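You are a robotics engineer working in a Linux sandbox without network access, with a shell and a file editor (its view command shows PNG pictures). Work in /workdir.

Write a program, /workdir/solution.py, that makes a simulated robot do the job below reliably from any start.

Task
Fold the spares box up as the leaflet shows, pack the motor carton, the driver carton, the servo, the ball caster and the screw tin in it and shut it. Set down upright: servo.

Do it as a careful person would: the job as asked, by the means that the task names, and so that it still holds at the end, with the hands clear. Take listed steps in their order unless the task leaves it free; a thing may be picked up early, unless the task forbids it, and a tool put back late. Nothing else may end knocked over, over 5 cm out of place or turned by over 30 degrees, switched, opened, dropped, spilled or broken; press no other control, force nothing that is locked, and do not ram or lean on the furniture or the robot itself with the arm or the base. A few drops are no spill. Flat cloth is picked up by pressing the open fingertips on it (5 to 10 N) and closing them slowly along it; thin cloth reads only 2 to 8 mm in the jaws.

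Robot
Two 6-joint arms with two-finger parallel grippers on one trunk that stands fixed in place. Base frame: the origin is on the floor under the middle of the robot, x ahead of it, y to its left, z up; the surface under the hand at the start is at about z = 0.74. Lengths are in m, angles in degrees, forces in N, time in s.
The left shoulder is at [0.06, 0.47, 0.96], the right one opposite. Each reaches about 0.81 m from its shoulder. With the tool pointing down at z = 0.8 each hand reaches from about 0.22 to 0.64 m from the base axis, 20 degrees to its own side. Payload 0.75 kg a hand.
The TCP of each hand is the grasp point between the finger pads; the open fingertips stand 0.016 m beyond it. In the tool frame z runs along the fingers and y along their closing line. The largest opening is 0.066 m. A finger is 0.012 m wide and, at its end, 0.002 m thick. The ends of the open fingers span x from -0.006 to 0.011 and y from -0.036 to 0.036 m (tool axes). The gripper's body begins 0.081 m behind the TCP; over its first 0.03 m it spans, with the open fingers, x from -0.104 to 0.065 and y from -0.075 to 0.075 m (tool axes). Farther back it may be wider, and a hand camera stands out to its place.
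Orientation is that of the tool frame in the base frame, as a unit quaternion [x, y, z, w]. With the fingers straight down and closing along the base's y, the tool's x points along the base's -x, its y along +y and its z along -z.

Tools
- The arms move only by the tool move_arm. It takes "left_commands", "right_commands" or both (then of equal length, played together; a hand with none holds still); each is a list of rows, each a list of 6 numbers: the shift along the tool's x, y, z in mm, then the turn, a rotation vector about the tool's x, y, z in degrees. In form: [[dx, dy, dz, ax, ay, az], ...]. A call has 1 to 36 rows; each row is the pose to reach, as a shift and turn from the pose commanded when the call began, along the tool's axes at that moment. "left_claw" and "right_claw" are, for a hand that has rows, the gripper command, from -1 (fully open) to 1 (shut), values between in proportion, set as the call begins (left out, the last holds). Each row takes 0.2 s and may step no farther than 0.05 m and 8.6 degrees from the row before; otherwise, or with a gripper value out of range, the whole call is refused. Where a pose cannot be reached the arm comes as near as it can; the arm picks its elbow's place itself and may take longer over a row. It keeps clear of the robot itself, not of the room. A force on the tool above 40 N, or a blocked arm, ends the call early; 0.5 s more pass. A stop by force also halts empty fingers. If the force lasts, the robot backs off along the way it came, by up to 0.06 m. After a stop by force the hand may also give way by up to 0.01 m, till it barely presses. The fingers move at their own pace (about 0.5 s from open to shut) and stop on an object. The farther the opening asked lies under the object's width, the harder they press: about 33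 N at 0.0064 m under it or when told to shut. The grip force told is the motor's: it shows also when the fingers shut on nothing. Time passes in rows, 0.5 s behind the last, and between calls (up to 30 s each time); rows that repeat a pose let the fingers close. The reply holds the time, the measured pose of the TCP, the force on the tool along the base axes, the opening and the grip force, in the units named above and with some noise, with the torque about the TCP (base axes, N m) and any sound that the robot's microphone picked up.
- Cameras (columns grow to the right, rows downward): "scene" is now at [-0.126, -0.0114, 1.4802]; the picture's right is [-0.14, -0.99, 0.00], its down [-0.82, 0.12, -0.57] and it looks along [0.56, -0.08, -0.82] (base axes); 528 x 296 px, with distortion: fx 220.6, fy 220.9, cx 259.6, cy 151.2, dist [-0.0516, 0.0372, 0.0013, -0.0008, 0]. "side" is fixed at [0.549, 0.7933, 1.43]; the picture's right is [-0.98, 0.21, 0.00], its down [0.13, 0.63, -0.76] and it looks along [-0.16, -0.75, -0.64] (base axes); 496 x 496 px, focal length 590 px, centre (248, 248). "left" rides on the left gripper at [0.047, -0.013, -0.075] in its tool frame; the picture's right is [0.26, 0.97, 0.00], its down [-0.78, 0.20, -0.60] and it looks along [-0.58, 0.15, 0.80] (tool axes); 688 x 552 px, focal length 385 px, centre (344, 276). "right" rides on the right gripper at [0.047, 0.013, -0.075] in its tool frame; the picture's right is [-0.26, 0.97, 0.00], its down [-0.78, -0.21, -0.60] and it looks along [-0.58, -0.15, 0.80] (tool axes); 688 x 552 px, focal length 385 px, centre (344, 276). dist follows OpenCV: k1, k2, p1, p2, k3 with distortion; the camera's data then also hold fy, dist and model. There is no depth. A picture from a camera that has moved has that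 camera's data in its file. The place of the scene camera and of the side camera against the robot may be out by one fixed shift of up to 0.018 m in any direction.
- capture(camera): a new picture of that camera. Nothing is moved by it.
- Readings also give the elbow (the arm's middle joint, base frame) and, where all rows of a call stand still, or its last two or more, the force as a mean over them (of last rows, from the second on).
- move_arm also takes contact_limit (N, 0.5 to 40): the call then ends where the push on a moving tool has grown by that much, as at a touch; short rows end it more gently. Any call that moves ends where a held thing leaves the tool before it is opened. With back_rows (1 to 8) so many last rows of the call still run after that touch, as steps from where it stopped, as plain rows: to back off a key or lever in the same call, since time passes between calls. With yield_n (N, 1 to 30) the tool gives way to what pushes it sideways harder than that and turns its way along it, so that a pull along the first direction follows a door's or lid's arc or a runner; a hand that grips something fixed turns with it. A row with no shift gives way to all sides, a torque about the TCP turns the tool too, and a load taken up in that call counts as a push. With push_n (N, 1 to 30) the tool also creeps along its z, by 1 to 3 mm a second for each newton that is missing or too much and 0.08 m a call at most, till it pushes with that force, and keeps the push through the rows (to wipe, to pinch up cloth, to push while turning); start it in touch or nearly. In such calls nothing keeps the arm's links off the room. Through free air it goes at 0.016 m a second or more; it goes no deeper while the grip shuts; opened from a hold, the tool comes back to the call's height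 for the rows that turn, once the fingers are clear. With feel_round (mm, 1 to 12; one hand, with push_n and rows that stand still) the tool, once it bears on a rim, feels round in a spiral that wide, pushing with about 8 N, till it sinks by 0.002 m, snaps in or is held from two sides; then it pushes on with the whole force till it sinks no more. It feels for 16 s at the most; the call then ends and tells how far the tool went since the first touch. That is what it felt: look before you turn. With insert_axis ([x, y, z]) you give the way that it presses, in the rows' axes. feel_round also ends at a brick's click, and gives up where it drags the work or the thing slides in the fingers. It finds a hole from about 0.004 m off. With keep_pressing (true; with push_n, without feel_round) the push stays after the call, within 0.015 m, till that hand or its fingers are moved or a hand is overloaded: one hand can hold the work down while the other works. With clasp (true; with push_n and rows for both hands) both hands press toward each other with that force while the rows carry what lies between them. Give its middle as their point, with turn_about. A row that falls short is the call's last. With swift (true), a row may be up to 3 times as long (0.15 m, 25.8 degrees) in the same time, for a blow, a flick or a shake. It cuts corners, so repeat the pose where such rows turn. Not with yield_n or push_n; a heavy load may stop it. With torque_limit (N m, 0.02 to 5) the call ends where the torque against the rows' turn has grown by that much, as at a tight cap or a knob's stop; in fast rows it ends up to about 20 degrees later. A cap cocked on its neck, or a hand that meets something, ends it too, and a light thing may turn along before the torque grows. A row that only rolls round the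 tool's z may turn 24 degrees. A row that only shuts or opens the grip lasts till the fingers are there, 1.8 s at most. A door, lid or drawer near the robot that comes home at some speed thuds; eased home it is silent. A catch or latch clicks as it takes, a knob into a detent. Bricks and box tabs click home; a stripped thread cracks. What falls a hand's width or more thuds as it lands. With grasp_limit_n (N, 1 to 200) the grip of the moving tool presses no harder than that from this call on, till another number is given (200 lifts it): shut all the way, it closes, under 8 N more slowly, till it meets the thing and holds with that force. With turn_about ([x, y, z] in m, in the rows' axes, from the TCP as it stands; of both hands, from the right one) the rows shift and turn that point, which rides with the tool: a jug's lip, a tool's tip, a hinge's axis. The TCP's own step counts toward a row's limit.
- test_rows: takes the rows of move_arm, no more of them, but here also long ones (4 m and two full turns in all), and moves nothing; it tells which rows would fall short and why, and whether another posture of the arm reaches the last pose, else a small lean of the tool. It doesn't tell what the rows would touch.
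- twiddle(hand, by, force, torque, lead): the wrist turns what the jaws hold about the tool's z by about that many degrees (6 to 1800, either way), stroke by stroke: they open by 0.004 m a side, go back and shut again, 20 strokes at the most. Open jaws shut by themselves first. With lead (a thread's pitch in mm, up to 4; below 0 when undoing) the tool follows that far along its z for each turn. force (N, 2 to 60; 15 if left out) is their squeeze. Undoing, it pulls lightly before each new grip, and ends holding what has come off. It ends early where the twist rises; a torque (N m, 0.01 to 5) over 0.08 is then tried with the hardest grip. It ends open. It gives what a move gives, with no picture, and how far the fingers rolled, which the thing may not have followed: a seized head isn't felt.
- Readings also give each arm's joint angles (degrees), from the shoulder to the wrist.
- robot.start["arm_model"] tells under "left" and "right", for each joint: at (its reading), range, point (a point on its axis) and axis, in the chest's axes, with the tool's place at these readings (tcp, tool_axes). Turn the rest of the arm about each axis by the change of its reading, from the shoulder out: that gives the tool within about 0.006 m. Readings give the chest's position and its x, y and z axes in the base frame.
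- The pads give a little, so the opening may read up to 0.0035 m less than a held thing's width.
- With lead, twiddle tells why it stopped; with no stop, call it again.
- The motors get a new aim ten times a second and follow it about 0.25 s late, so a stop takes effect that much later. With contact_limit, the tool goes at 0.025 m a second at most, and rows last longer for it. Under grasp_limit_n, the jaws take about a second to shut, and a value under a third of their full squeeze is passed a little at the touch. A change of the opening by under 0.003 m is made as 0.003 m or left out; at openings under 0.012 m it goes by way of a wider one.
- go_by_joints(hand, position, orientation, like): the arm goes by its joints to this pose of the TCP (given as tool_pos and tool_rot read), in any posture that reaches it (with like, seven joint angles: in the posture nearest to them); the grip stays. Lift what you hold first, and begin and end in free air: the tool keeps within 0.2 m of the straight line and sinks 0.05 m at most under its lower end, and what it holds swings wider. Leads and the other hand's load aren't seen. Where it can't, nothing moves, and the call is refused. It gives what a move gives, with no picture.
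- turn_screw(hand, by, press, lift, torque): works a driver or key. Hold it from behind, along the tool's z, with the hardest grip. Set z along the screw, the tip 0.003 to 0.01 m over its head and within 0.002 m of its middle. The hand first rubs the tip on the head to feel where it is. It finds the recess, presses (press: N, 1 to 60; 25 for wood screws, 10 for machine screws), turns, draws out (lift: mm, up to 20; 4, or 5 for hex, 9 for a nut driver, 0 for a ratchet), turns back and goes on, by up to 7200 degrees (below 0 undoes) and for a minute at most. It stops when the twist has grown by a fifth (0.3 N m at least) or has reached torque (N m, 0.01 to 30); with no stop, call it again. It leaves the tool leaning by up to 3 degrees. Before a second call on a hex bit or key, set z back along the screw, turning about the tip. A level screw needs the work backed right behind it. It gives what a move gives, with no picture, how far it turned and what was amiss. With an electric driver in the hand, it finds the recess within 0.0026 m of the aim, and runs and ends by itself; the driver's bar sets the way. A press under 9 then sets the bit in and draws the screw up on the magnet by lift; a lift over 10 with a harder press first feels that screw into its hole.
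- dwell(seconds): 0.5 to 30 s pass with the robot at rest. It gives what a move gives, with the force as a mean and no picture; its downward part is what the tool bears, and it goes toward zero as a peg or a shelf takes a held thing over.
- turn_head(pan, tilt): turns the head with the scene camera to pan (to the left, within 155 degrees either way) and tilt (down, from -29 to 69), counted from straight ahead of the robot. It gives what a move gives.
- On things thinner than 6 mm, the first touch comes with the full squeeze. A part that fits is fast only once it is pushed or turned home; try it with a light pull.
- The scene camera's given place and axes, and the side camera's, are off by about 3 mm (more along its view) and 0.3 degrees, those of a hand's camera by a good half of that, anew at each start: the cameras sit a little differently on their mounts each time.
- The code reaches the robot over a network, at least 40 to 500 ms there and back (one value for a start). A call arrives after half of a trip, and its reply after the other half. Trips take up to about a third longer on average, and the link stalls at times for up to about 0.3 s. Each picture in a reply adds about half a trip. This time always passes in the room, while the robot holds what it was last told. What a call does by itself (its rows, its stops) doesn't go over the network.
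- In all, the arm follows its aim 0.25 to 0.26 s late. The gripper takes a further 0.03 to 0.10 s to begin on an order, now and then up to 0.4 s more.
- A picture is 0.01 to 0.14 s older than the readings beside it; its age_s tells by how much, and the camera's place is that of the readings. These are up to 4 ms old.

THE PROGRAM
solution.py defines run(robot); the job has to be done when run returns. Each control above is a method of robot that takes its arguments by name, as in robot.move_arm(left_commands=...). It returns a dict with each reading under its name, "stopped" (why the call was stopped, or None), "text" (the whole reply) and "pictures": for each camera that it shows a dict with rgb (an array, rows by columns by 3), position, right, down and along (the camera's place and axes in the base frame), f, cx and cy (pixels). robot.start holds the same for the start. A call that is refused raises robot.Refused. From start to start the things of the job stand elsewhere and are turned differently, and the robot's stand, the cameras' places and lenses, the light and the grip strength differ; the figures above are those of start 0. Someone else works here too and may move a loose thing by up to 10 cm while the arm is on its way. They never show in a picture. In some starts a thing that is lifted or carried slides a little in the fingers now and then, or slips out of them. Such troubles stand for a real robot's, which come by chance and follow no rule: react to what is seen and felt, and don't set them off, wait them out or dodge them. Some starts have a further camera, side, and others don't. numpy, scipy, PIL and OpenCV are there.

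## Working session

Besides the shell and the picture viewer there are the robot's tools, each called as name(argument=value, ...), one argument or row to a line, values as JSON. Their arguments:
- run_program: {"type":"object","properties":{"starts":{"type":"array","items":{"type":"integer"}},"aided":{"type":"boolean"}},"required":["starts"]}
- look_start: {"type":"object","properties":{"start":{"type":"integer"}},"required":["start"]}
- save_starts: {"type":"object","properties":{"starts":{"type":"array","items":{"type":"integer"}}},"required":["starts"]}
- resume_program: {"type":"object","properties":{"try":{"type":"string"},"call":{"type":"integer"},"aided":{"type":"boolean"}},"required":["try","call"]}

Start 0 reads:
clock: 0.0
left_tool_pos: [0.2802, 0.0761, 1.0555]
left_tool_rot: [0.0, 1.0, 0.005, -0.003]
left_contact_force: [0.0, -0.1, 0.0]
left_moment: [0.05, -0.02, 0.02]
left_width: 0.066
left_grip_force: 0.0
left_joint angles: [60.8, 19.3, 0.0, 64.6, 0.0, 96.9, 60.7]
left_elbow: [0.1361, 0.334, 1.223]
right_tool_pos: [0.375, -0.184, 0.9898]
right_tool_rot: [-0.001, 1.0, -0.004, -0.004]
right_contact_force: [0.7, -0.3, -0.6]
right_moment: [0.0, -0.03, 0.0]
right_width: 0.066
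right_grip_force: 0.0
right_joint angles: [42.2, 14.3, 0.0, 84.6, 0.0, 81.8, 42.1]
right_elbow: [0.1579, -0.3809, 1.2361]
chest position: [-0.0, 0.0001, 0.9601]
chest axes: [[1.0, 0.0, 0.0], [0.0, 1.0, 0.0], [0.0, 0.0, 1.0]]
head pan, tilt: [-8.0, 55.5]
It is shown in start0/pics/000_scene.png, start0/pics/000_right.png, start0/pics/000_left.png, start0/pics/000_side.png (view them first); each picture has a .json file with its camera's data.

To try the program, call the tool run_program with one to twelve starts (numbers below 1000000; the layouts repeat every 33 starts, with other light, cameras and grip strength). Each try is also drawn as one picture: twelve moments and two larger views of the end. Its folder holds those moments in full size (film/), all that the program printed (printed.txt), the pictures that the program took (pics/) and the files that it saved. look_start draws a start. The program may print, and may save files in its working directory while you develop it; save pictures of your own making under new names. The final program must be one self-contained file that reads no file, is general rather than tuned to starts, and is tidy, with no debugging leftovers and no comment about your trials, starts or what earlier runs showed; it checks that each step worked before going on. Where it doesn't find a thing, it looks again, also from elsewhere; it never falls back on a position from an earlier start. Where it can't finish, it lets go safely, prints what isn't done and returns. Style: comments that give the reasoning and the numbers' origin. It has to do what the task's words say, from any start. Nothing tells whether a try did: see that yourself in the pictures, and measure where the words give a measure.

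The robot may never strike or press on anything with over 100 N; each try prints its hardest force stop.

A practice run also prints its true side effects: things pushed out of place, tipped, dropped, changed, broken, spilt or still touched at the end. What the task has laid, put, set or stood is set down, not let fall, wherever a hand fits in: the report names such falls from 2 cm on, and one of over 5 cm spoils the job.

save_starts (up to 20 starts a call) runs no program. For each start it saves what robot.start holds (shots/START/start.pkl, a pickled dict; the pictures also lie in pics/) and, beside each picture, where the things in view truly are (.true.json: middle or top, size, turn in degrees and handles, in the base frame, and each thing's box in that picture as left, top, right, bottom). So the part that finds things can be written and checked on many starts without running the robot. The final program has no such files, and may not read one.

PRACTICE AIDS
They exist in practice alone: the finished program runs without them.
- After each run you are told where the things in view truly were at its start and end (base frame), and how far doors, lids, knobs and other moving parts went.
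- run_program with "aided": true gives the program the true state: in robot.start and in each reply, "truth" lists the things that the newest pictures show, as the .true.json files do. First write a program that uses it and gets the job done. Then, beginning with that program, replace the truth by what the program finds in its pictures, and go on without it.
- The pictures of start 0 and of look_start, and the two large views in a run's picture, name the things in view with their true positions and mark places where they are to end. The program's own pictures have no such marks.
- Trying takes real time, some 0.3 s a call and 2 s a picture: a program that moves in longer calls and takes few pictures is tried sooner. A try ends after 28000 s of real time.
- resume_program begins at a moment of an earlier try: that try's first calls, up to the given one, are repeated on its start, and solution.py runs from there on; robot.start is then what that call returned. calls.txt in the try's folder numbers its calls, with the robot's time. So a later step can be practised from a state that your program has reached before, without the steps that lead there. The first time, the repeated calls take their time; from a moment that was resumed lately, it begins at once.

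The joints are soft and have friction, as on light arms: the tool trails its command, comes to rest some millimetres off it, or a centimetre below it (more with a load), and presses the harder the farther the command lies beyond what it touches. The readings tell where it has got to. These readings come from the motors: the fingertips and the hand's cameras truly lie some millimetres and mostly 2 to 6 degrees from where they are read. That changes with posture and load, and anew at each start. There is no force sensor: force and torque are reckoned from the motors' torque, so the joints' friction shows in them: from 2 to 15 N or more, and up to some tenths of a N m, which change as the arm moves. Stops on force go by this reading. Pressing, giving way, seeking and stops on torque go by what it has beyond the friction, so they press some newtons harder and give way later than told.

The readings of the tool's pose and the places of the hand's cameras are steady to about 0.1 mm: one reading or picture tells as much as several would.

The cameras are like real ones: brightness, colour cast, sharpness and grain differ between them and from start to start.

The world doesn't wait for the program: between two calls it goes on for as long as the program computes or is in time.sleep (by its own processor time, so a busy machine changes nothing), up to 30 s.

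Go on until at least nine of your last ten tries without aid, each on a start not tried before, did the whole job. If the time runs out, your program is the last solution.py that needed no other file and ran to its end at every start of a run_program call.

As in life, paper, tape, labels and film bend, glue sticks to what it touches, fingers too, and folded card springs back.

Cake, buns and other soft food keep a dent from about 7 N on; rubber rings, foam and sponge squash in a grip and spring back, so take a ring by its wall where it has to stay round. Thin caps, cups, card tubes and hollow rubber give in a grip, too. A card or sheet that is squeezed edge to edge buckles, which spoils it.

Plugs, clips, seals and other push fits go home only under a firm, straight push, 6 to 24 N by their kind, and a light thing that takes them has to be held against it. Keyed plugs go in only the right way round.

```bash
cd /workdir; ls -laR . | head -100; nproc; free -g; python3 -c "import cv2, scipy, numpy; print(cv2.__version__, scipy.__version__, numpy.__version__)"; python3 --version
```

```text
.:
total 16
drwxr-xr-x  4 agent agent 4096 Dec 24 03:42 .
drwxr-xr-x 22 root  root  4096 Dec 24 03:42 ..
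drwxr-xr-x  2 agent agent 4096 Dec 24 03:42 pics
drwxr-xr-x  3 agent agent 4096 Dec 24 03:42 start0

./pics:
total 8
drwxr-xr-x 2 agent agent 4096 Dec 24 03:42 .
drwxr-xr-x 4 agent agent 4096 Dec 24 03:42 ..

./start0:
total 12
drwxr-xr-x 3 agent agent 4096 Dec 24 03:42 .
drwxr-xr-x 4 agent agent 4096 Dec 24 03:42 ..
drwxr-xr-x 2 agent agent 4096 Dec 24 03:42 pics

./start0/pics:
total 1780
drwxr-xr-x 2 agent agent   4096 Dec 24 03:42 .
drwxr-xr-x 3 agent agent   4096 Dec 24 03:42 ..
-rw-r--r-- 1 agent agent    196 Jan  1  1970 000_left.json
-rw-r--r-- 1 agent agent 588118 Jan  1  1970 000_left.png
-rw-r--r-- 1 agent agent    198 Jan  1  1970 000_right.json
-rw-r--r-- 1 agent agent 490582 Jan  1  1970 000_right.png
-rw-r--r-- 1 agent agent    278 Jan  1  1970 000_scene.json
-rw-r--r-- 1 agent agent 265303 Jan  1  1970 000_scene.png
-rw-r--r-- 1 agent agent    193 Jan  1  1970 000_side.json
-rw-r--r-- 1 agent agent 448765 Jan  1  1970 000_side.png
2
               total        used        free      shared  buff/cache   available
Mem:               3           0           3           0           0           3
Swap:              0           0           0
4.12.0 1.16.1 2.3.5
Python 3.13.15
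```

View /workdir/start0/pics/000_scene.png

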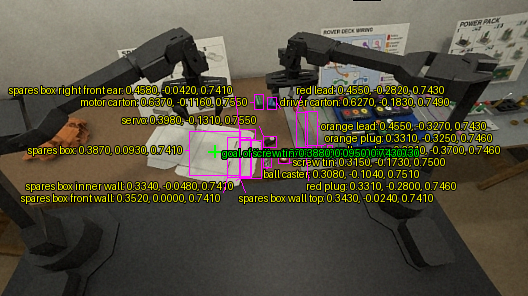

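View /workdir/start0/pics/000_right.png

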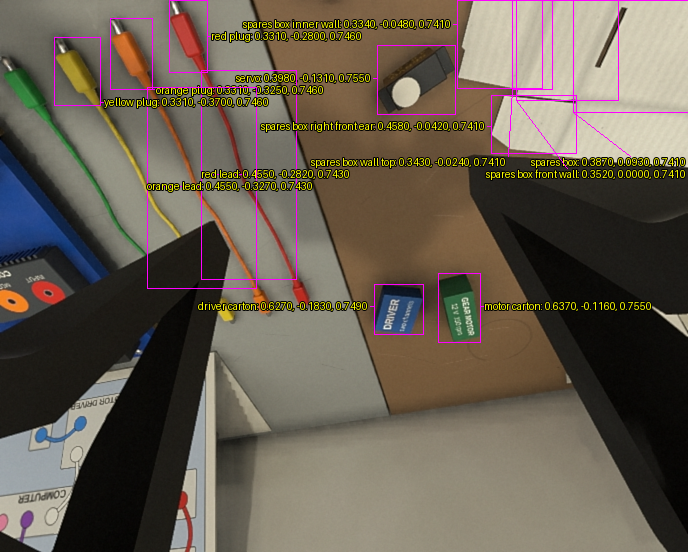

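View /workdir/start0/pics/000_left.png

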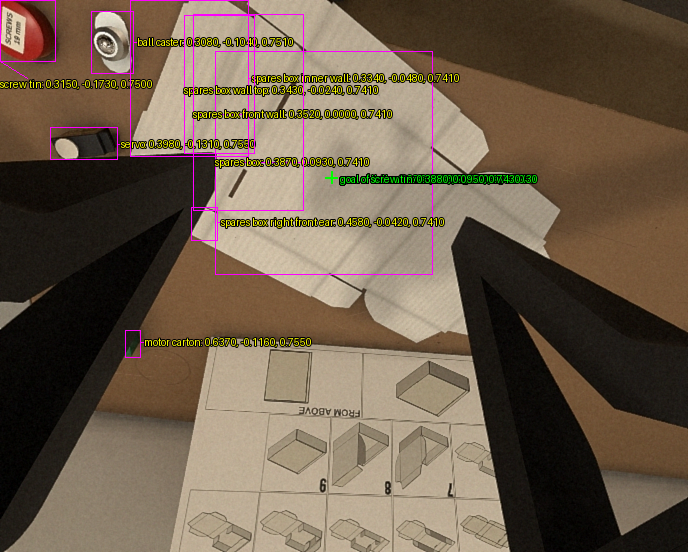

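View /workdir/start0/pics/000_side.png

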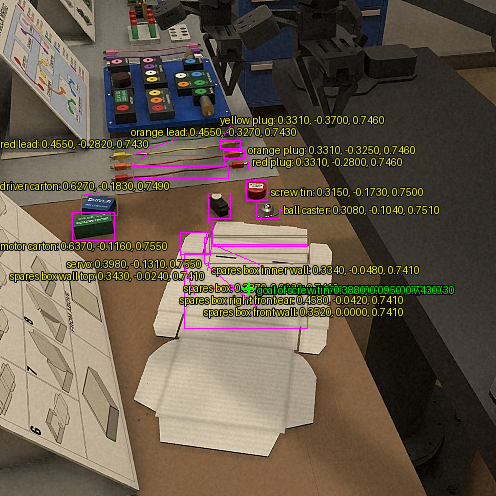

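save_starts(
  starts=[0,1,2,3,4,5,6,7,8,9,10,11,12,13,14,15,16,17,18,19],
)

```text
shots/0: start.pkl, pics/000_scene.true.json, pics/000_right.true.json, pics/000_left.true.json, pics/000_side.true.json
shots/1: start.pkl, pics/000_scene.true.json, pics/000_right.true.json, pics/000_left.true.json, pics/000_side.true.json
shots/2: start.pkl, pics/000_scene.true.json, pics/000_right.true.json, pics/000_left.true.json, pics/000_side.true.json
shots/3: start.pkl, pics/000_scene.true.json, pics/000_right.true.json, pics/000_left.true.json, pics/000_side.true.json
shots/4: start.pkl, pics/000_scene.true.json, pics/000_right.true.json, pics/000_left.true.json, pics/000_side.true.json
shots/5: start.pkl, pics/000_scene.true.json, pics/000_right.true.json, pics/000_left.true.json, pics/000_side.true.json
shots/6: start.pkl, pics/000_scene.true.json, pics/000_right.true.json, pics/000_left.true.json, pics/000_side.true.json
shots/7: start.pkl, pics/000_scene.true.json, pics/000_right.true.json, pics/000_left.true.json, pics/000_side.true.json
shots/8: start.pkl, pics/000_scene.true.json, pics/000_right.true.json, pics/000_left.true.json, pics/000_side.true.json
shots/9: start.pkl, pics/000_scene.true.json, pics/000_right.true.json, pics/000_left.true.json, pics/000_side.true.json
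shots/10: start.pkl, pics/000_scene.true.json, pics/000_right.true.json, pics/000_left.true.json, pics/000_side.true.json
shots/11: start.pkl, pics/000_scene.true.json, pics/000_right.true.json, pics/000_left.true.json, pics/000_side.true.json
shots/12: start.pkl, pics/000_scene.true.json, pics/000_right.true.json, pics/000_left.true.json, pics/000_side.true.json
shots/13: start.pkl, pics/000_scene.true.json, pics/000_right.true.json, pics/000_left.true.json, pics/000_side.true.json
shots/14: start.pkl, pics/000_scene.true.json, pics/000_right.true.json, pics/000_left.true.json, pics/000_side.true.json
shots/15: start.pkl, pics/000_scene.true.json, pics/000_right.true.json, pics/000_left.true.json, pics/000_side.true.json
shots/16: start.pkl, pics/000_scene.true.json, pics/000_right.true.json, pics/000_left.true.json, pics/000_side.true.json
shots/17: start.pkl, pics/000_scene.true.json, pics/000_right.true.json, pics/000_left.true.json, pics/000_side.true.json
shots/18: start.pkl, pics/000_scene.true.json, pics/000_right.true.json, pics/000_left.true.json, pics/000_side.true.json
shots/19: start.pkl, pics/000_scene.true.json, pics/000_right.true.json, pics/000_left.true.json, pics/000_side.true.json
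```

```bash
cd /workdir; cat start0/pics/*.json
```

```text
{"position": [0.2353, 0.063, 1.1317], "right": [-0.2549, 0.9669, 0.0122], "down": [0.7796, 0.198, 0.5941], "along": [0.5721, 0.1609, -0.8043], "f": 384.7, "cx": 344.0, "cy": 276.0, "age_s": 0.049}{"position": [0.3298, -0.1696, 1.0649], "right": [0.2546, 0.967, -0.011], "down": [0.7818, -0.199, 0.5909], "along": [0.5692, -0.1591, -0.8067], "f": 384.7, "cx": 344.0, "cy": 276.0, "age_s": 0.033}{"position": [-0.126, -0.0114, 1.4802], "right": [-0.1399, -0.9902, 0.0], "down": [-0.8159, 0.1153, -0.5667], "along": [0.5611, -0.0793, -0.824], "f": 220.6, "cx": 259.6, "cy": 151.2, "fy": 220.9, "dist": [-0.0516, 0.0372, 0.0013, -0.0008, 0], "model": "radial", "age_s": 0.051}{"position": [0.549, 0.7933, 1.43], "right": [-0.9778, 0.2093, 0.0], "down": [0.1349, 0.63, -0.7648], "along": [-0.1601, -0.7479, -0.6443], "f": 589.8, "cx": 248.0, "cy": 248.0, "age_s": 0.093}
```

save_starts(
  starts=[20,21,22,23,24,25,26,27,28,29,30,31,32],
)

```text
shots/20: start.pkl, pics/000_scene.true.json, pics/000_right.true.json, pics/000_left.true.json, pics/000_side.true.json
shots/21: start.pkl, pics/000_scene.true.json, pics/000_right.true.json, pics/000_left.true.json, pics/000_side.true.json
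shots/22: start.pkl, pics/000_scene.true.json, pics/000_right.true.json, pics/000_left.true.json, pics/000_side.true.json
shots/23: start.pkl, pics/000_scene.true.json, pics/000_right.true.json, pics/000_left.true.json, pics/000_side.true.json
shots/24: start.pkl, pics/000_scene.true.json, pics/000_right.true.json, pics/000_left.true.json, pics/000_side.true.json
shots/25: start.pkl, pics/000_scene.true.json, pics/000_right.true.json, pics/000_left.true.json, pics/000_side.true.json
shots/26: start.pkl, pics/000_scene.true.json, pics/000_right.true.json, pics/000_left.true.json, pics/000_side.true.json
shots/27: start.pkl, pics/000_scene.true.json, pics/000_right.true.json, pics/000_left.true.json, pics/000_side.true.json
shots/28: start.pkl, pics/000_scene.true.json, pics/000_right.true.json, pics/000_left.true.json, pics/000_side.true.json
shots/29: start.pkl, pics/000_scene.true.json, pics/000_right.true.json, pics/000_left.true.json, pics/000_side.true.json
shots/30: start.pkl, pics/000_scene.true.json, pics/000_right.true.json, pics/000_left.true.json, pics/000_side.true.json
shots/31: start.pkl, pics/000_scene.true.json, pics/000_right.true.json, pics/000_left.true.json, pics/000_side.true.json
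shots/32: start.pkl, pics/000_scene.true.json, pics/000_right.true.json, pics/000_left.true.json, pics/000_side.true.json
```

```bash
cd /workdir; ls shots/0 shots/0/pics; for f in shots/0/pics/*.true.json; do echo $f; python3 -c "
import json,sys
d=json.load(open('$f'))
if isinstance(d,dict):
    for k,v in d.items(): print(k,v)
else:
    for v in d: print(v)
"; done; python3 -c "
import pickle
d=pickle.load(open('shots/0/start.pkl','rb'))
for k,v in d.items():
    if k=='pictures':
        for c,p in v.items(): print(c,{a:(b if a!='rgb' else b.shape) for a,b in p.items()})
    else: print(k,repr(v))
"
```

```text
shots/0:
pics
start.pkl

shots/0/pics:
000_left.json
000_left.png
000_left.true.json
000_right.json
000_right.png
000_right.true.json
000_scene.json
000_scene.png
000_scene.true.json
000_side.json
000_side.png
000_side.true.json
shots/0/pics/000_left.true.json
time_s 0.0
things [{'name': 'spares box', 'centre': [0.387, 0.093, 0.741], 'size': [0.183, 0.153, 0.003], 'yaw': -21.0, 'tilt': 0, 'foot_top_z': [0.74, 0.743], 'box': [215, 51, 432, 274]}, {'name': 'motor carton', 'centre': [0.637, -0.116, 0.755], 'size': [0.07, 0.03, 0.03], 'yaw': 4.0, 'tilt': 0, 'foot_top_z': [0.74, 0.77], 'box': [125, 330, 140, 357]}, {'name': 'spares box inside', 'top': [0.388, 0.095, 0.743], 'size': [0.156, 0.116], 'yaw': -21.0}, {'name': 'driver carton', 'centre': [0.627, -0.183, 0.749], 'size': [0.055, 0.042, 0.018], 'yaw': 158.0, 'tilt': 0, 'foot_top_z': [0.74, 0.758]}, {'name': 'servo', 'centre': [0.398, -0.131, 0.755], 'size': [0.054, 0.02, 0.031], 'yaw': -71.0, 'tilt': 0, 'foot_top_z': [0.74, 0.771], 'box': [50, 127, 117, 159]}, {'name': 'ball caster', 'centre': [0.308, -0.104, 0.751], 'size': [0.046, 0.026, 0.022], 'yaw': -174.0, 'tilt': 0, 'foot_top_z': [0.74, 0.762], 'box':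 [91, 11, 133, 73]}, {'name': 'screw tin', 'centre': [0.315, -0.173, 0.75], 'size': [0.042, 0.042, 0.02], 'yaw': 165.0, 'tilt': 0, 'foot_top_z': [0.74, 0.76], 'box': [0, 0, 55, 61]}, {'name': 'red plug', 'centre': [0.331, -0.28, 0.746], 'size': [0.012, 0.012, 0.046], 'yaw': -90.0, 'tilt': 90, 'foot_top_z': [0.74, 0.752]}, {'name': 'red lead', 'centre': [0.455, -0.282, 0.743], 'corners': [[0.352, -0.28, 0.746], [0.352, -0.28, 0.746], [0.558, -0.28, 0.746], [0.558, -0.28, 0.746]], 'top_z': 0.746}, {'name': 'spares box inner wall', 'centre': [0.334, -0.048, 0.741], 'handles': [[0.329, -0.061, 0.741]], 'moves': 'turns', 'axis': [-0.94, 0.35, 0.0], 'pivot': [0.342, -0.027, 0.741], 'now': 0.0, 'shut_open': [90.0, 0.0], 'box': [130, 0, 248, 156]}, {'name': 'orange plug', 'centre': [0.331, -0.325, 0.746], 'size': [0.012, 0.012, 0.046], 'yaw': -90.0, 'tilt': 90, 'foot_top_z': [0.74, 0.752]}, {'name': 'spares box wall top', 'centre': [0.343, -0.024, 0.741], 'moves': 'turns', 'axis': [-0.94, 0.35, 0.0], 'pivot': [0.344, -0.021, 0.741], 'now': -0.0, 'shut_open': [90.0, 0.0], 'box': [184, 15, 254, 153]}, {'name': 'spares box right front ear', 'centre': [0.458, -0.042, 0.741], 'handles': [[0.446, -0.062, 0.741]], 'moves': 'turns', 'axis': [-0.94, 0.35, 0.0], 'pivot': [0.469, -0.016, 0.741], 'now': -0.0, 'shut_open': [90.0, 0.0], 'box': [191, 207, 217, 240]}, {'name': 'orange lead', 'centre': [0.455, -0.327, 0.743], 'corners': [[0.352, -0.325, 0.746], [0.352, -0.325, 0.746], [0.558, -0.325, 0.746], [0.558, -0.325, 0.746]], 'top_z': 0.746}, {'name': 'spares box front wall', 'centre': [0.352, 0.0, 0.741], 'moves': 'turns', 'axis': [-0.94, 0.35, 0.0], 'pivot': [0.36, 0.021, 0.741], 'now': -0.0, 'shut_open': [90.0, 0.0], 'box': [193, 14, 303, 210]}, {'name': 'yellow plug', 'centre': [0.331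, -0.37, 0.746], 'size': [0.012, 0.012, 0.046], 'yaw': -90.0, 'tilt': 90, 'foot_top_z': [0.74, 0.752]}]
shots/0/pics/000_right.true.json
time_s 0.0
things [{'name': 'spares box', 'centre': [0.387, 0.093, 0.741], 'size': [0.183, 0.153, 0.003], 'yaw': -21.0, 'tilt': 0, 'foot_top_z': [0.74, 0.743], 'box': [573, 0, 688, 112]}, {'name': 'motor carton', 'centre': [0.637, -0.116, 0.755], 'size': [0.07, 0.03, 0.03], 'yaw': 4.0, 'tilt': 0, 'foot_top_z': [0.74, 0.77], 'box': [438, 273, 480, 342]}, {'name': 'spares box inside', 'top': [0.388, 0.095, 0.743], 'size': [0.156, 0.116], 'yaw': -21.0}, {'name': 'driver carton', 'centre': [0.627, -0.183, 0.749], 'size': [0.055, 0.042, 0.018], 'yaw': 158.0, 'tilt': 0, 'foot_top_z': [0.74, 0.758], 'box': [374, 284, 423, 334]}, {'name': 'servo', 'centre': [0.398, -0.131, 0.755], 'size': [0.054, 0.02, 0.031], 'yaw': -71.0, 'tilt': 0, 'foot_top_z': [0.74, 0.771], 'box': [377, 45, 455, 114]}, {'name': 'ball caster', 'centre': [0.308, -0.104, 0.751], 'size': [0.046, 0.026, 0.022], 'yaw': -174.0, 'tilt': 0, 'foot_top_z': [0.74, 0.762]}, {'name': 'screw tin', 'centre': [0.315, -0.173, 0.75], 'size': [0.042, 0.042, 0.02], 'yaw': 165.0, 'tilt': 0, 'foot_top_z': [0.74, 0.76]}, {'name': 'red plug', 'centre': [0.331, -0.28, 0.746], 'size': [0.012, 0.012, 0.046], 'yaw': -90.0, 'tilt': 90, 'foot_top_z': [0.74, 0.752], 'box': [169, 0, 207, 72]}, {'name': 'red lead', 'centre': [0.455, -0.282, 0.743], 'corners': [[0.352, -0.28, 0.746], [0.352, -0.28, 0.746], [0.558, -0.28, 0.746], [0.558, -0.28, 0.746]], 'top_z': 0.746, 'box': [201, 70, 296, 279]}, {'name': 'spares box inner wall', 'centre': [0.334, -0.048, 0.741], 'handles': [[0.329, -0.061, 0.741]], 'moves': 'turns', 'axis': [-0.94, 0.35, 0.0], 'pivot': [0.342, -0.027, 0.741], 'now': 0.0, 'shut_open': [90.0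, 0.0], 'box': [457, 0, 542, 88]}, {'name': 'orange plug', 'centre': [0.331, -0.325, 0.746], 'size': [0.012, 0.012, 0.046], 'yaw': -90.0, 'tilt': 90, 'foot_top_z': [0.74, 0.752], 'box': [110, 18, 152, 89]}, {'name': 'spares box wall top', 'centre': [0.343, -0.024, 0.741], 'moves': 'turns', 'axis': [-0.94, 0.35, 0.0], 'pivot': [0.344, -0.021, 0.741], 'now': -0.0, 'shut_open': [90.0, 0.0], 'box': [512, 0, 552, 89]}, {'name': 'spares box right front ear', 'centre': [0.458, -0.042, 0.741], 'handles': [[0.446, -0.062, 0.741]], 'moves': 'turns', 'axis': [-0.94, 0.35, 0.0], 'pivot': [0.469, -0.016, 0.741], 'now': -0.0, 'shut_open': [90.0, 0.0], 'box': [491, 95, 576, 153]}, {'name': 'orange lead', 'centre': [0.455, -0.327, 0.743], 'corners': [[0.352, -0.325, 0.746], [0.352, -0.325, 0.746], [0.558, -0.325, 0.746], [0.558, -0.325, 0.746]], 'top_z': 0.746, 'box': [147, 87, 256, 288]}, {'name': 'spares box front wall', 'centre': [0.352, 0.0, 0.741], 'moves': 'turns', 'axis': [-0.94, 0.35, 0.0], 'pivot': [0.36, 0.021, 0.741], 'now': -0.0, 'shut_open': [90.0, 0.0], 'box': [516, 0, 618, 100]}, {'name': 'yellow plug', 'centre': [0.331, -0.37, 0.746], 'size': [0.012, 0.012, 0.046], 'yaw': -90.0, 'tilt': 90, 'foot_top_z': [0.74, 0.752], 'box': [54, 37, 100, 105]}]
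shots/0/pics/000_scene.true.json
time_s 0.0
things [{'name': 'spares box', 'centre': [0.387, 0.093, 0.741], 'size': [0.183, 0.153, 0.003], 'yaw': -21.0, 'tilt': 0, 'foot_top_z': [0.74, 0.743], 'box': [189, 131, 240, 175]}, {'name': 'motor carton', 'centre': [0.637, -0.116, 0.755], 'size': [0.07, 0.03, 0.03], 'yaw': 4.0, 'tilt': 0, 'foot_top_z': [0.74, 0.77], 'box': [254, 94, 263, 109]}, {'name': 'spares box inside', 'top': [0.388, 0.095, 0.743], 'size': [0.156, 0.116], 'yaw': -21.0}, {'name': 'driver carton', 'centre': [0.627, -0.183, 0.749], 'size': [0.055, 0.042, 0.018], 'yaw': 158.0, 'tilt': 0, 'foot_top_z': [0.74, 0.758], 'box': [267, 97, 276, 109]}, {'name': 'servo', 'centre': [0.398, -0.131, 0.755], 'size': [0.054, 0.02, 0.031], 'yaw': -71.0, 'tilt': 0, 'foot_top_z': [0.74, 0.771], 'box': [263, 136, 276, 147]}, {'name': 'ball caster', 'centre': [0.308, -0.104, 0.751], 'size': [0.046, 0.026, 0.022], 'yaw': -174.0, 'tilt': 0, 'foot_top_z': [0.74, 0.762], 'box': [263, 157, 271, 167]}, {'name': 'screw tin', 'centre': [0.315, -0.173, 0.75], 'size': [0.042, 0.042, 0.02], 'yaw': 165.0, 'tilt': 0, 'foot_top_z': [0.74, 0.76], 'box': [278, 152, 289, 163]}, {'name': 'red plug', 'centre': [0.331, -0.28, 0.746], 'size': [0.012, 0.012, 0.046], 'yaw': -90.0, 'tilt': 90, 'foot_top_z': [0.74, 0.752], 'box': [306, 147, 311, 156]}, {'name': 'red lead', 'centre': [0.455, -0.282, 0.743], 'corners': [[0.352, -0.28, 0.746], [0.352, -0.28, 0.746], [0.558, -0.28, 0.746], [0.558, -0.28, 0.746]], 'top_z': 0.746, 'box': [296, 112, 307, 147]}, {'name': 'spares box inner wall', 'centre': [0.334, -0.048, 0.741], 'handles': [[0.329, -0.061, 0.741]], 'moves': 'turns', 'axis': [-0.94, 0.35, 0.0], 'pivot': [0.342, -0.027, 0.741], 'now': 0.0, 'shut_open': [90.0, 0.0], 'box': [240, 140, 261, 178]}, {'name':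 'orange plug', 'centre': [0.331, -0.325, 0.746], 'size': [0.012, 0.012, 0.046], 'yaw': -90.0, 'tilt': 90, 'foot_top_z': [0.74, 0.752], 'box': [316, 145, 321, 155]}, {'name': 'spares box wall top', 'centre': [0.343, -0.024, 0.741], 'moves': 'turns', 'axis': [-0.94, 0.35, 0.0], 'pivot': [0.344, -0.021, 0.741], 'now': -0.0, 'shut_open': [90.0, 0.0], 'box': [239, 139, 251, 176]}, {'name': 'spares box right front ear', 'centre': [0.458, -0.042, 0.741], 'handles': [[0.446, -0.062, 0.741]], 'moves': 'turns', 'axis': [-0.94, 0.35, 0.0], 'pivot': [0.469, -0.016, 0.741], 'now': -0.0, 'shut_open': [90.0, 0.0], 'box': [239, 129, 255, 139]}, {'name': 'orange lead', 'centre': [0.455, -0.327, 0.743], 'corners': [[0.352, -0.325, 0.746], [0.352, -0.325, 0.746], [0.558, -0.325, 0.746], [0.558, -0.325, 0.746]], 'top_z': 0.746, 'box': [305, 111, 317, 145]}, {'name': 'spares box front wall', 'centre': [0.352, 0.0, 0.741], 'moves': 'turns', 'axis': [-0.94, 0.35, 0.0], 'pivot': [0.36, 0.021, 0.741], 'now': -0.0, 'shut_open': [90.0, 0.0], 'box': [227, 137, 250, 177]}, {'name': 'yellow plug', 'centre': [0.331, -0.37, 0.746], 'size': [0.012, 0.012, 0.046], 'yaw': -90.0, 'tilt': 90, 'foot_top_z': [0.74, 0.752], 'box': [327, 145, 332, 154]}]
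shots/0/pics/000_side.true.json
time_s 0.0
things [{'name': 'spares box', 'centre': [0.387, 0.093, 0.741], 'size': [0.183, 0.153, 0.003], 'yaw': -21.0, 'tilt': 0, 'foot_top_z': [0.74, 0.743], 'box': [184, 253, 307, 328]}, {'name': 'motor carton', 'centre': [0.637, -0.116, 0.755], 'size': [0.07, 0.03, 0.03], 'yaw': 4.0, 'tilt': 0, 'foot_top_z': [0.74, 0.77], 'box': [72, 212, 114, 240]}, {'name': 'spares box inside', 'top': [0.388, 0.095, 0.743], 'size': [0.156, 0.116], 'yaw': -21.0}, {'name': 'driver carton', 'centre': [0.627, -0.183, 0.749], 'size': [0.055, 0.042, 0.018], 'yaw': 158.0, 'tilt': 0, 'foot_top_z': [0.74, 0.758], 'box': [81, 195, 117, 215]}, {'name': 'servo', 'centre': [0.398, -0.131, 0.755], 'size': [0.054, 0.02, 0.031], 'yaw': -71.0, 'tilt': 0, 'foot_top_z': [0.74, 0.771], 'box': [208, 193, 230, 218]}, {'name': 'ball caster', 'centre': [0.308, -0.104, 0.751], 'size': [0.046, 0.026, 0.022], 'yaw': -174.0, 'tilt': 0, 'foot_top_z': [0.74, 0.762], 'box': [256, 203, 279, 218]}, {'name': 'screw tin', 'centre': [0.315, -0.173, 0.75], 'size': [0.042, 0.042, 0.02], 'yaw': 165.0, 'tilt': 0, 'foot_top_z': [0.74, 0.76], 'box': [246, 180, 267, 200]}, {'name': 'red plug', 'centre': [0.331, -0.28, 0.746], 'size': [0.012, 0.012, 0.046], 'yaw': -90.0, 'tilt': 90, 'foot_top_z': [0.74, 0.752], 'box': [227, 161, 248, 169]}, {'name': 'red lead', 'centre': [0.455, -0.282, 0.743], 'corners': [[0.352, -0.28, 0.746], [0.352, -0.28, 0.746], [0.558, -0.28, 0.746], [0.558, -0.28, 0.746]], 'top_z': 0.746, 'box': [133, 165, 228, 178]}, {'name': 'spares box inner wall', 'centre': [0.334, -0.048, 0.741], 'handles': [[0.329, -0.061, 0.741]], 'moves': 'turns', 'axis': [-0.94, 0.35, 0.0], 'pivot': [0.342, -0.027, 0.741], 'now': 0.0, 'shut_open': [90.0, 0.0], 'box': [212, 221, 307, 244]}, {'name':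 'orange plug', 'centre': [0.331, -0.325, 0.746], 'size': [0.012, 0.012, 0.046], 'yaw': -90.0, 'tilt': 90, 'foot_top_z': [0.74, 0.752], 'box': [223, 150, 244, 158]}, {'name': 'spares box wall top', 'centre': [0.343, -0.024, 0.741], 'moves': 'turns', 'axis': [-0.94, 0.35, 0.0], 'pivot': [0.344, -0.021, 0.741], 'now': -0.0, 'shut_open': [90.0, 0.0], 'box': [211, 235, 307, 246]}, {'name': 'spares box right front ear', 'centre': [0.458, -0.042, 0.741], 'handles': [[0.446, -0.062, 0.741]], 'moves': 'turns', 'axis': [-0.94, 0.35, 0.0], 'pivot': [0.469, -0.016, 0.741], 'now': -0.0, 'shut_open': [90.0, 0.0], 'box': [180, 232, 209, 254]}, {'name': 'orange lead', 'centre': [0.455, -0.327, 0.743], 'corners': [[0.352, -0.325, 0.746], [0.352, -0.325, 0.746], [0.558, -0.325, 0.746], [0.558, -0.325, 0.746]], 'top_z': 0.746, 'box': [131, 155, 224, 166]}, {'name': 'spares box front wall', 'centre': [0.352, 0.0, 0.741], 'moves': 'turns', 'axis': [-0.94, 0.35, 0.0], 'pivot': [0.36, 0.021, 0.741], 'now': -0.0, 'shut_open': [90.0, 0.0], 'box': [204, 237, 309, 263]}, {'name': 'yellow plug', 'centre': [0.331, -0.37, 0.746], 'size': [0.012, 0.012, 0.046], 'yaw': -90.0, 'tilt': 90, 'foot_top_z': [0.74, 0.752], 'box': [220, 140, 240, 148]}]
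stopped None
text 'clock: 0.0\nleft_tool_pos: [0.2802, 0.0761, 1.0555]\nleft_tool_rot: [0.0, 1.0, 0.005, -0.003]\nleft_contact_force: [0.0, -0.1, 0.0]\nleft_moment: [0.05, -0.02, 0.02]\nleft_width: 0.066\nleft_grip_force: 0.0\nleft_joint angles: [60.8, 19.3, 0.0, 64.6, 0.0, 96.9, 60.7]\nleft_elbow: [0.1361, 0.334, 1.223]\nright_tool_pos: [0.375, -0.184, 0.9898]\nright_tool_rot: [-0.001, 1.0, -0.004, -0.004]\nright_contact_force: [0.7, -0.3, -0.6]\nright_moment: [0.0, -0.03, 0.0]\nright_width: 0.066\nright_grip_force: 0.0\nright_joint angles: [42.2, 14.3, 0.0, 84.6, 0.0, 81.8, 42.1]\nright_elbow: [0.1579, -0.3809, 1.2361]\nchest position: [-0.0, 0.0001, 0.9601]\nchest axes: [[1.0, 0.0, 0.0], [0.0, 1.0, 0.0], [0.0, 0.0, 1.0]]\nhead pan, tilt: [-8.0, 55.5]'
clock 0.0
left_tool_pos [0.2802, 0.0761, 1.0555]
left_tool_rot [0.0, 1.0, 0.005, -0.003]
left_contact_force [0.0, -0.1, 0.0]
left_moment [0.05, -0.02, 0.02]
left_width 0.066
left_grip_force 0.0
left_joint angles [60.8, 19.3, 0.0, 64.6, 0.0, 96.9, 60.7]
left_elbow [0.1361, 0.334, 1.223]
right_tool_pos [0.375, -0.184, 0.9898]
right_tool_rot [-0.001, 1.0, -0.004, -0.004]
right_contact_force [0.7, -0.3, -0.6]
right_moment [0.0, -0.03, 0.0]
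right_width 0.066
right_grip_force 0.0
right_joint angles [42.2, 14.3, 0.0, 84.6, 0.0, 81.8, 42.1]
right_elbow [0.1579, -0.3809, 1.2361]
chest position [-0.0, 0.0001, 0.9601]
chest axes [[1.0, 0.0, 0.0], [0.0, 1.0, 0.0], [0.0, 0.0, 1.0]]
head pan, tilt [-8.0, 55.5]
scene {'position': array([-0.126 , -0.0114,  1.4802]), 'right': array([-0.1399, -0.9902,  0.    ]), 'down': array([-0.8159,  0.1153, -0.5667]), 'along': array([ 0.5611, -0.0793, -0.824 ]), 'f': 220.6, 'cx': 259.6, 'cy': 151.2, 'fy': 220.9, 'dist': array([-0.0516,  0.0372,  0.0013, -0.0008,  0.    ]), 'model': 'radial', 'age_s': 0.051, 'rgb': (296, 528, 3)}
right {'position': array([ 0.3298, -0.1696,  1.0649]), 'right': array([ 0.2546,  0.967 , -0.011 ]), 'down': array([ 0.7818, -0.199 ,  0.5909]), 'along': array([ 0.5692, -0.1591, -0.8067]), 'f': 384.7, 'cx': 344.0, 'cy': 276.0, 'age_s': 0.033, 'rgb': (552, 688, 3)}
left {'position': array([0.2353, 0.063 , 1.1317]), 'right': array([-0.2549,  0.9669,  0.0122]), 'down': array([0.7796, 0.198 , 0.5941]), 'along': array([ 0.5721,  0.1609, -0.8043]), 'f': 384.7, 'cx': 344.0, 'cy': 276.0, 'age_s': 0.049, 'rgb': (552, 688, 3)}
side {'position': array([0.549 , 0.7933, 1.43  ]), 'right': array([-0.9778,  0.2093,  0.    ]), 'down': array([ 0.1349,  0.63  , -0.7648]), 'along': array([-0.1601, -0.7479, -0.6443]), 'f': 589.8, 'cx': 248.0, 'cy': 248.0, 'age_s': 0.093, 'rgb': (496, 496, 3)}
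arm_model {'left': {'at': [60.81, 19.34, 0.0, 64.56, 0.01, 96.85, 60.72], 'range': [[-175.0, 175.0], [-104.0, 70.0], [0.0, 0.0], [2.0, 178.0], [-175.0, 175.0], [-105.0, 126.0], [-175.0, 175.0]], 'point': [[0.06, 0.47, -0.048], [0.06, 0.47, 0.0], [0.06, 0.47, 0.0], [0.1359, 0.3342, 0.2634], [0.2329, 0.1606, 0.2846], [0.2814, 0.0738, 0.2952], [0.2807, 0.075, 0.1905]], 'axis': [[0.0, 0.0, -1.0], [0.873, 0.4878, 0.0], [0.0, 0.0, 0.0], [0.873, 0.4878, 0.0], [-0.485, 0.868, -0.1063], [0.873, 0.4877, -0.0002], [0.0065, -0.0113, 0.9999]], 'slides': [False, False, False, False, False, False, False], 'tcp': [0.2801, 0.0761, 0.0955], 'tool_axes': [[-1.0, 0.0008, 0.0058], [0.0008, 0.9999, 0.0113], [-0.0057, 0.0113, -0.9999]]}, 'right': {'at': [42.22, 14.29, 0.0, 84.65, 0.03, 81.82, 42.08], 'range': [[-175.0, 175.0], [-104.0, 70.0], [0.0, 0.0], [2.0, 178.0], [-175.0, 175.0], [-105.0, 126.0], [-175.0, 175.0]], 'point': [[0.06, -0.47, -0.0481], [0.06, -0.47, 0.0], [0.06, -0.47, 0.0], [0.1576, -0.3814, 0.276], [0.3039, -0.2487, 0.2449], [0.3771, -0.1823, 0.2294], [0.376, -0.1832, 0.1247]], 'axis': [[0.0, 0.0, 1.0], [-0.672, 0.7406, 0.0], [0.0, 0.0, 0.0], [-0.672, 0.7406, 0.0], [0.7316, 0.6638, -0.1554], [-0.6719, 0.7406, 0.0004], [-0.0101, -0.0086, -0.9999]], 'slides': [False, False, False, False, False, False, False], 'tcp': [0.3751, -0.184, 0.0297], 'tool_axes': [[-1.0, -0.0015, 0.0093], [-0.0016, 1.0, -0.0085], [-0.0093, -0.0086, -0.9999]]}}
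```

```bash
cd /workdir; mkdir -p v; cat > v/m.py <<'EOF'
import sys, cv2, numpy as np
def montage(files, cols, scale=1.0, labels=None):
    ims=[cv2.imread(f) if isinstance(f,str) else f for f in files]
    ims=[cv2.resize(i,None,fx=scale,fy=scale,interpolation=cv2.INTER_AREA if scale<1 else cv2.INTER_CUBIC) for i in ims]
    h=max(i.shape[0] for i in ims); w=max(i.shape[1] for i in ims)
    rows=(len(ims)+cols-1)//cols
    out=np.zeros((rows*h,cols*w,3),np.uint8)
    for k,i in enumerate(ims):
        r,c=divmod(k,cols); out[r*h:r*h+i.shape[0],c*w:c*w+i.shape[1]]=i
        lab=labels[k] if labels else (files[k].split('/')[-1][:-4] if isinstance(files[k],str) else str(k))
        cv2.putText(out,str(lab),(c*w+3,r*h+14),cv2.FONT_HERSHEY_SIMPLEX,0.5,(0,255,255),1)
    return out
if __name__=='__main__':
    out,cols,scale=sys.argv[1],int(sys.argv[2]),float(sys.argv[3])
    cv2.imwrite(out,montage(sys.argv[4:],cols,scale))
EOF
python3 v/m.py v/a.png 2 1.3 shots/0/pics/000_{scene,side,left,right}.png
python3 - <<'EOF'
import json,glob,pickle
for s in range(33):
    d=pickle.load(open(f'shots/{s}/start.pkl','rb'))
    th={}
    for f in glob.glob(f'shots/{s}/pics/*.true.json'):
        for t in json.load(open(f))['things']: th.setdefault(t['name'],t)
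    def g(n):
        t=th.get(n)
        return '--' if t is None else '(%.3f %.3f %4d)'%(t['centre'][0],t['centre'][1],t['yaw'])
    print(s,'S' if 'side' in d['pictures'] else '-', g('spares box'),th['spares box']['size'],th['spares box']['foot_top_z'][0],g('motor carton'),g('driver carton'),g('servo'),g('ball caster'),g('screw tin'))
EOF
```

```text
0 S (0.387 0.093  -21) [0.183, 0.153, 0.003] 0.74 (0.637 -0.116    4) (0.627 -0.183  158) (0.398 -0.131  -71) (0.308 -0.104 -174) (0.315 -0.173  165)
1 S (0.421 0.020  -11) [0.183, 0.153, 0.003] 0.74 (0.689 -0.227   96) (0.583 -0.258 -175) (0.500 -0.241 -101) (0.375 -0.223  -18) (0.277 -0.206  168)
2 S (0.472 0.051    7) [0.183, 0.153, 0.003] 0.74 (0.592 -0.204  101) (0.698 -0.168 -162) (0.515 -0.178 -170) (0.365 -0.178 -113) (0.309 -0.072 -150)
3 S (0.398 0.080   22) [0.183, 0.153, 0.003] 0.74 (0.649 -0.155   26) (0.488 -0.167  162) (0.308 -0.098  -99) (0.373 -0.154 -132) (0.305 -0.167   -6)
4 S (0.455 0.121   -3) [0.183, 0.153, 0.003] 0.74 (0.686 -0.187 -177) (0.459 -0.130 -146) (0.539 -0.195  156) (0.307 -0.090 -121) (0.303 -0.191  107)
5 S (0.438 0.201   -5) [0.183, 0.153, 0.003] 0.74 (0.546 -0.030 -141) (0.542 -0.123  169) (0.290 -0.106  -46) (0.398 -0.022   10) (0.466 -0.104   69)
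6 S (0.413 0.133   13) [0.183, 0.153, 0.003] 0.74 (0.441 -0.143   36) (0.605 -0.154 -109) (0.315 -0.120  102) (0.696 -0.170 -106) (0.295 -0.199   86)
7 S (0.404 0.131   -7) [0.183, 0.153, 0.003] 0.74 (0.582 -0.123 -108) (0.510 -0.134    0) (0.430 -0.105 -163) (0.282 -0.039   -5) (0.331 -0.101  -19)
8 S (0.459 0.132   -3) [0.183, 0.153, 0.003] 0.74 (0.620 -0.093  -68) (0.505 -0.132  -92) (0.292 -0.090  -82) (0.434 -0.139 -166) (0.272 0.035   59)
9 S (0.405 0.204   -1) [0.183, 0.153, 0.003] 0.74 (0.575 -0.116 -162) (0.545 -0.037  162) (0.459 -0.108  -75) (0.407 -0.014 -108) (0.311 -0.057  -21)
10 S (0.433 0.094   27) [0.183, 0.153, 0.003] 0.74 (0.648 -0.135  149) (0.527 -0.158  -75) (0.306 -0.222  152) (0.284 -0.069   30) (0.372 -0.152  139)
11 S (0.389 0.207   28) [0.183, 0.153, 0.003] 0.74 (0.490 -0.101  126) (0.593 -0.084 -155) (0.436 -0.015 -152) (0.356 -0.051   69) (0.280 0.033  -33)
12 S (0.467 0.108    6) [0.183, 0.153, 0.003] 0.74 (0.348 -0.147  162) (0.514 -0.132  -87) (0.589 -0.137 -144) (0.312 -0.221  -63) (0.308 -0.058  129)
13 S (0.447 0.121  -12) [0.183, 0.153, 0.003] 0.74 (0.629 -0.102 -132) (0.533 -0.161   87) (0.458 -0.131  108) (0.394 -0.170    3) (0.290 -0.064  106)
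14 S (0.445 0.058   -1) [0.183, 0.153, 0.003] 0.74 (0.647 -0.132  175) (0.516 -0.170  -91) (0.438 -0.212  -94) (0.385 -0.160 -137) (0.294 -0.171 -173)
15 S (0.398 0.004   11) [0.183, 0.153, 0.003] 0.74 (0.591 -0.226  -20) (0.447 -0.222 -128) (0.388 -0.228  -94) (0.555 -0.151   -4) (0.309 -0.207 -152)
16 S (0.384 0.081   -4) [0.183, 0.153, 0.003] 0.74 (0.387 -0.274    4) (0.444 -0.165   89) (0.556 -0.188 -146) (0.373 -0.206 -133) (0.332 -0.137  -13)
17 S (0.392 0.031  -25) [0.183, 0.153, 0.003] 0.74 (0.637 -0.259 -148) (0.546 -0.162 -147) (0.298 -0.144   78) (0.290 -0.229  145) (0.372 -0.251 -174)
18 S (0.361 0.179  -15) [0.183, 0.153, 0.003] 0.74 (0.620 -0.043  139) (0.498 -0.170 -142) (0.476 -0.041  -92) (0.348 -0.122  136) (0.268 -0.060   48)
19 S (0.426 0.165    8) [0.183, 0.153, 0.003] 0.74 (0.581 -0.086  -58) (0.472 -0.176  147) (0.413 -0.071 -164) (0.348 -0.119  -99) (0.269 -0.057   94)
20 S (0.472 0.040   -3) [0.183, 0.153, 0.003] 0.74 (0.562 -0.170  -73) (0.668 -0.192    0) (0.438 -0.186  -21) (0.370 -0.187 -179) (0.300 -0.182 -163)
21 S (0.366 0.163  -14) [0.183, 0.153, 0.003] 0.74 (0.488 -0.143   28) (0.544 -0.030  -86) (0.455 -0.064 -120) (0.373 -0.092   85) (0.292 -0.085  -32)
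22 S (0.424 0.088   15) [0.183, 0.153, 0.003] 0.74 (0.494 -0.147 -127) (0.649 -0.164   96) (0.575 -0.140  173) (0.387 -0.184   55) (0.312 -0.142   90)
23 S (0.367 0.147  -21) [0.183, 0.153, 0.003] 0.74 (0.544 -0.049   67) (0.455 -0.099  -26) (0.589 -0.124  180) (0.281 -0.136   13) (0.291 -0.067   19)
24 S (0.390 0.084   20) [0.183, 0.153, 0.003] 0.74 (0.489 -0.168   49) (0.380 -0.152  112) (0.608 -0.182 -175) (0.369 -0.225  -96) (0.275 -0.178 -166)
25 S (0.391 0.063  -27) [0.183, 0.153, 0.003] 0.74 (0.595 -0.227   42) (0.313 -0.236  -15) (0.553 -0.144  -54) (0.507 -0.235   51) (0.353 -0.162   46)
26 S (0.434 0.098    0) [0.183, 0.153, 0.003] 0.74 (0.628 -0.105  -30) (0.487 -0.131 -140) (0.382 -0.158  -71) (0.292 -0.205  -53) (0.321 -0.109  -80)
27 S (0.473 0.140   -6) [0.183, 0.153, 0.003] 0.74 (0.630 -0.121  129) (0.486 -0.082  173) (0.456 -0.159   44) (0.281 -0.181  149) (0.361 -0.147   31)
28 S (0.441 0.067    1) [0.183, 0.153, 0.003] 0.74 (0.566 -0.214  -89) (0.663 -0.211  -44) (0.453 -0.246  126) (0.460 -0.176 -131) (0.315 -0.143   30)
29 S (0.437 0.299   24) [0.183, 0.153, 0.003] 0.74 (0.531 -0.027 -164) (0.383 -0.127   79) (0.551 0.057 -178) (0.271 0.001   55) (0.399 -0.011  163)
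30 S (0.416 -0.039    6) [0.183, 0.153, 0.003] 0.74 (0.556 -0.265  115) (0.462 -0.276   13) (0.660 -0.171  114) (0.660 -0.259  177) (0.301 -0.250  -87)
31 S (0.383 0.235   16) [0.183, 0.153, 0.003] 0.74 (0.547 -0.060   22) (0.403 -0.006 -151) (0.293 -0.127    9) (0.275 -0.001   32) (0.381 -0.098  -97)
32 S (0.447 0.084  -22) [0.183, 0.153, 0.003] 0.74 (0.628 -0.182   50) (0.606 -0.079 -125) (0.356 -0.121   23) (0.466 -0.192   38) (0.373 -0.190  -13)
```

View /workdir/v/a.png

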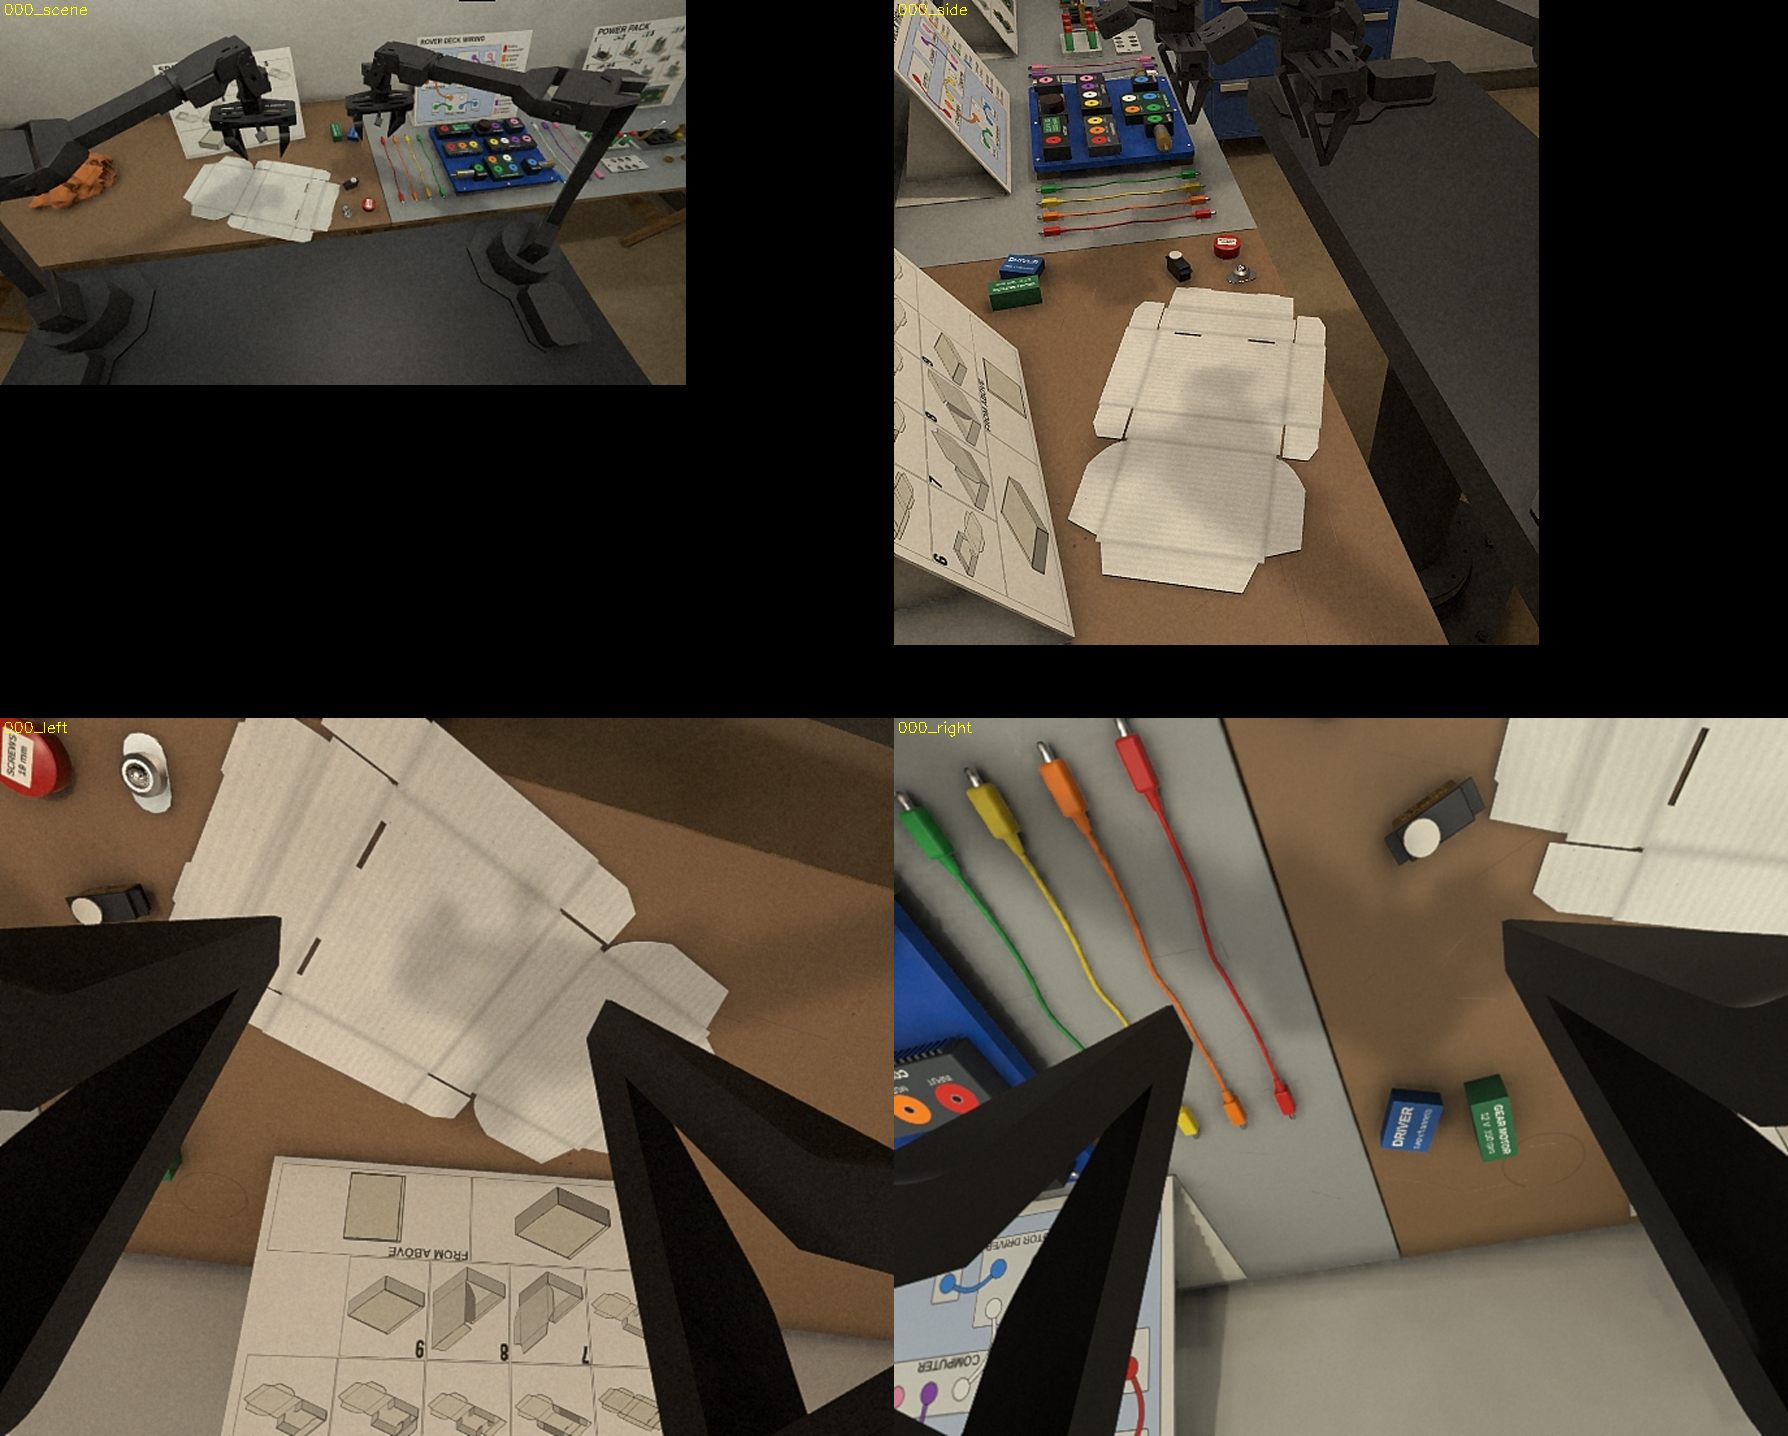

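```bash
cd /workdir; python3 - <<'EOF'
import sys; sys.path.insert(0,'v')
from m import *
cv2.imwrite('v/a.png',montage([f'shots/{s}/pics/000_scene.png' for s in range(1,17)],4,0.9,labels=list(range(1,17))))
cv2.imwrite('v/b.png',montage([f'shots/{s}/pics/000_side.png' for s in range(1,13)],4,0.9,labels=list(range(1,13))))
EOF
```

```text
(no output)
```

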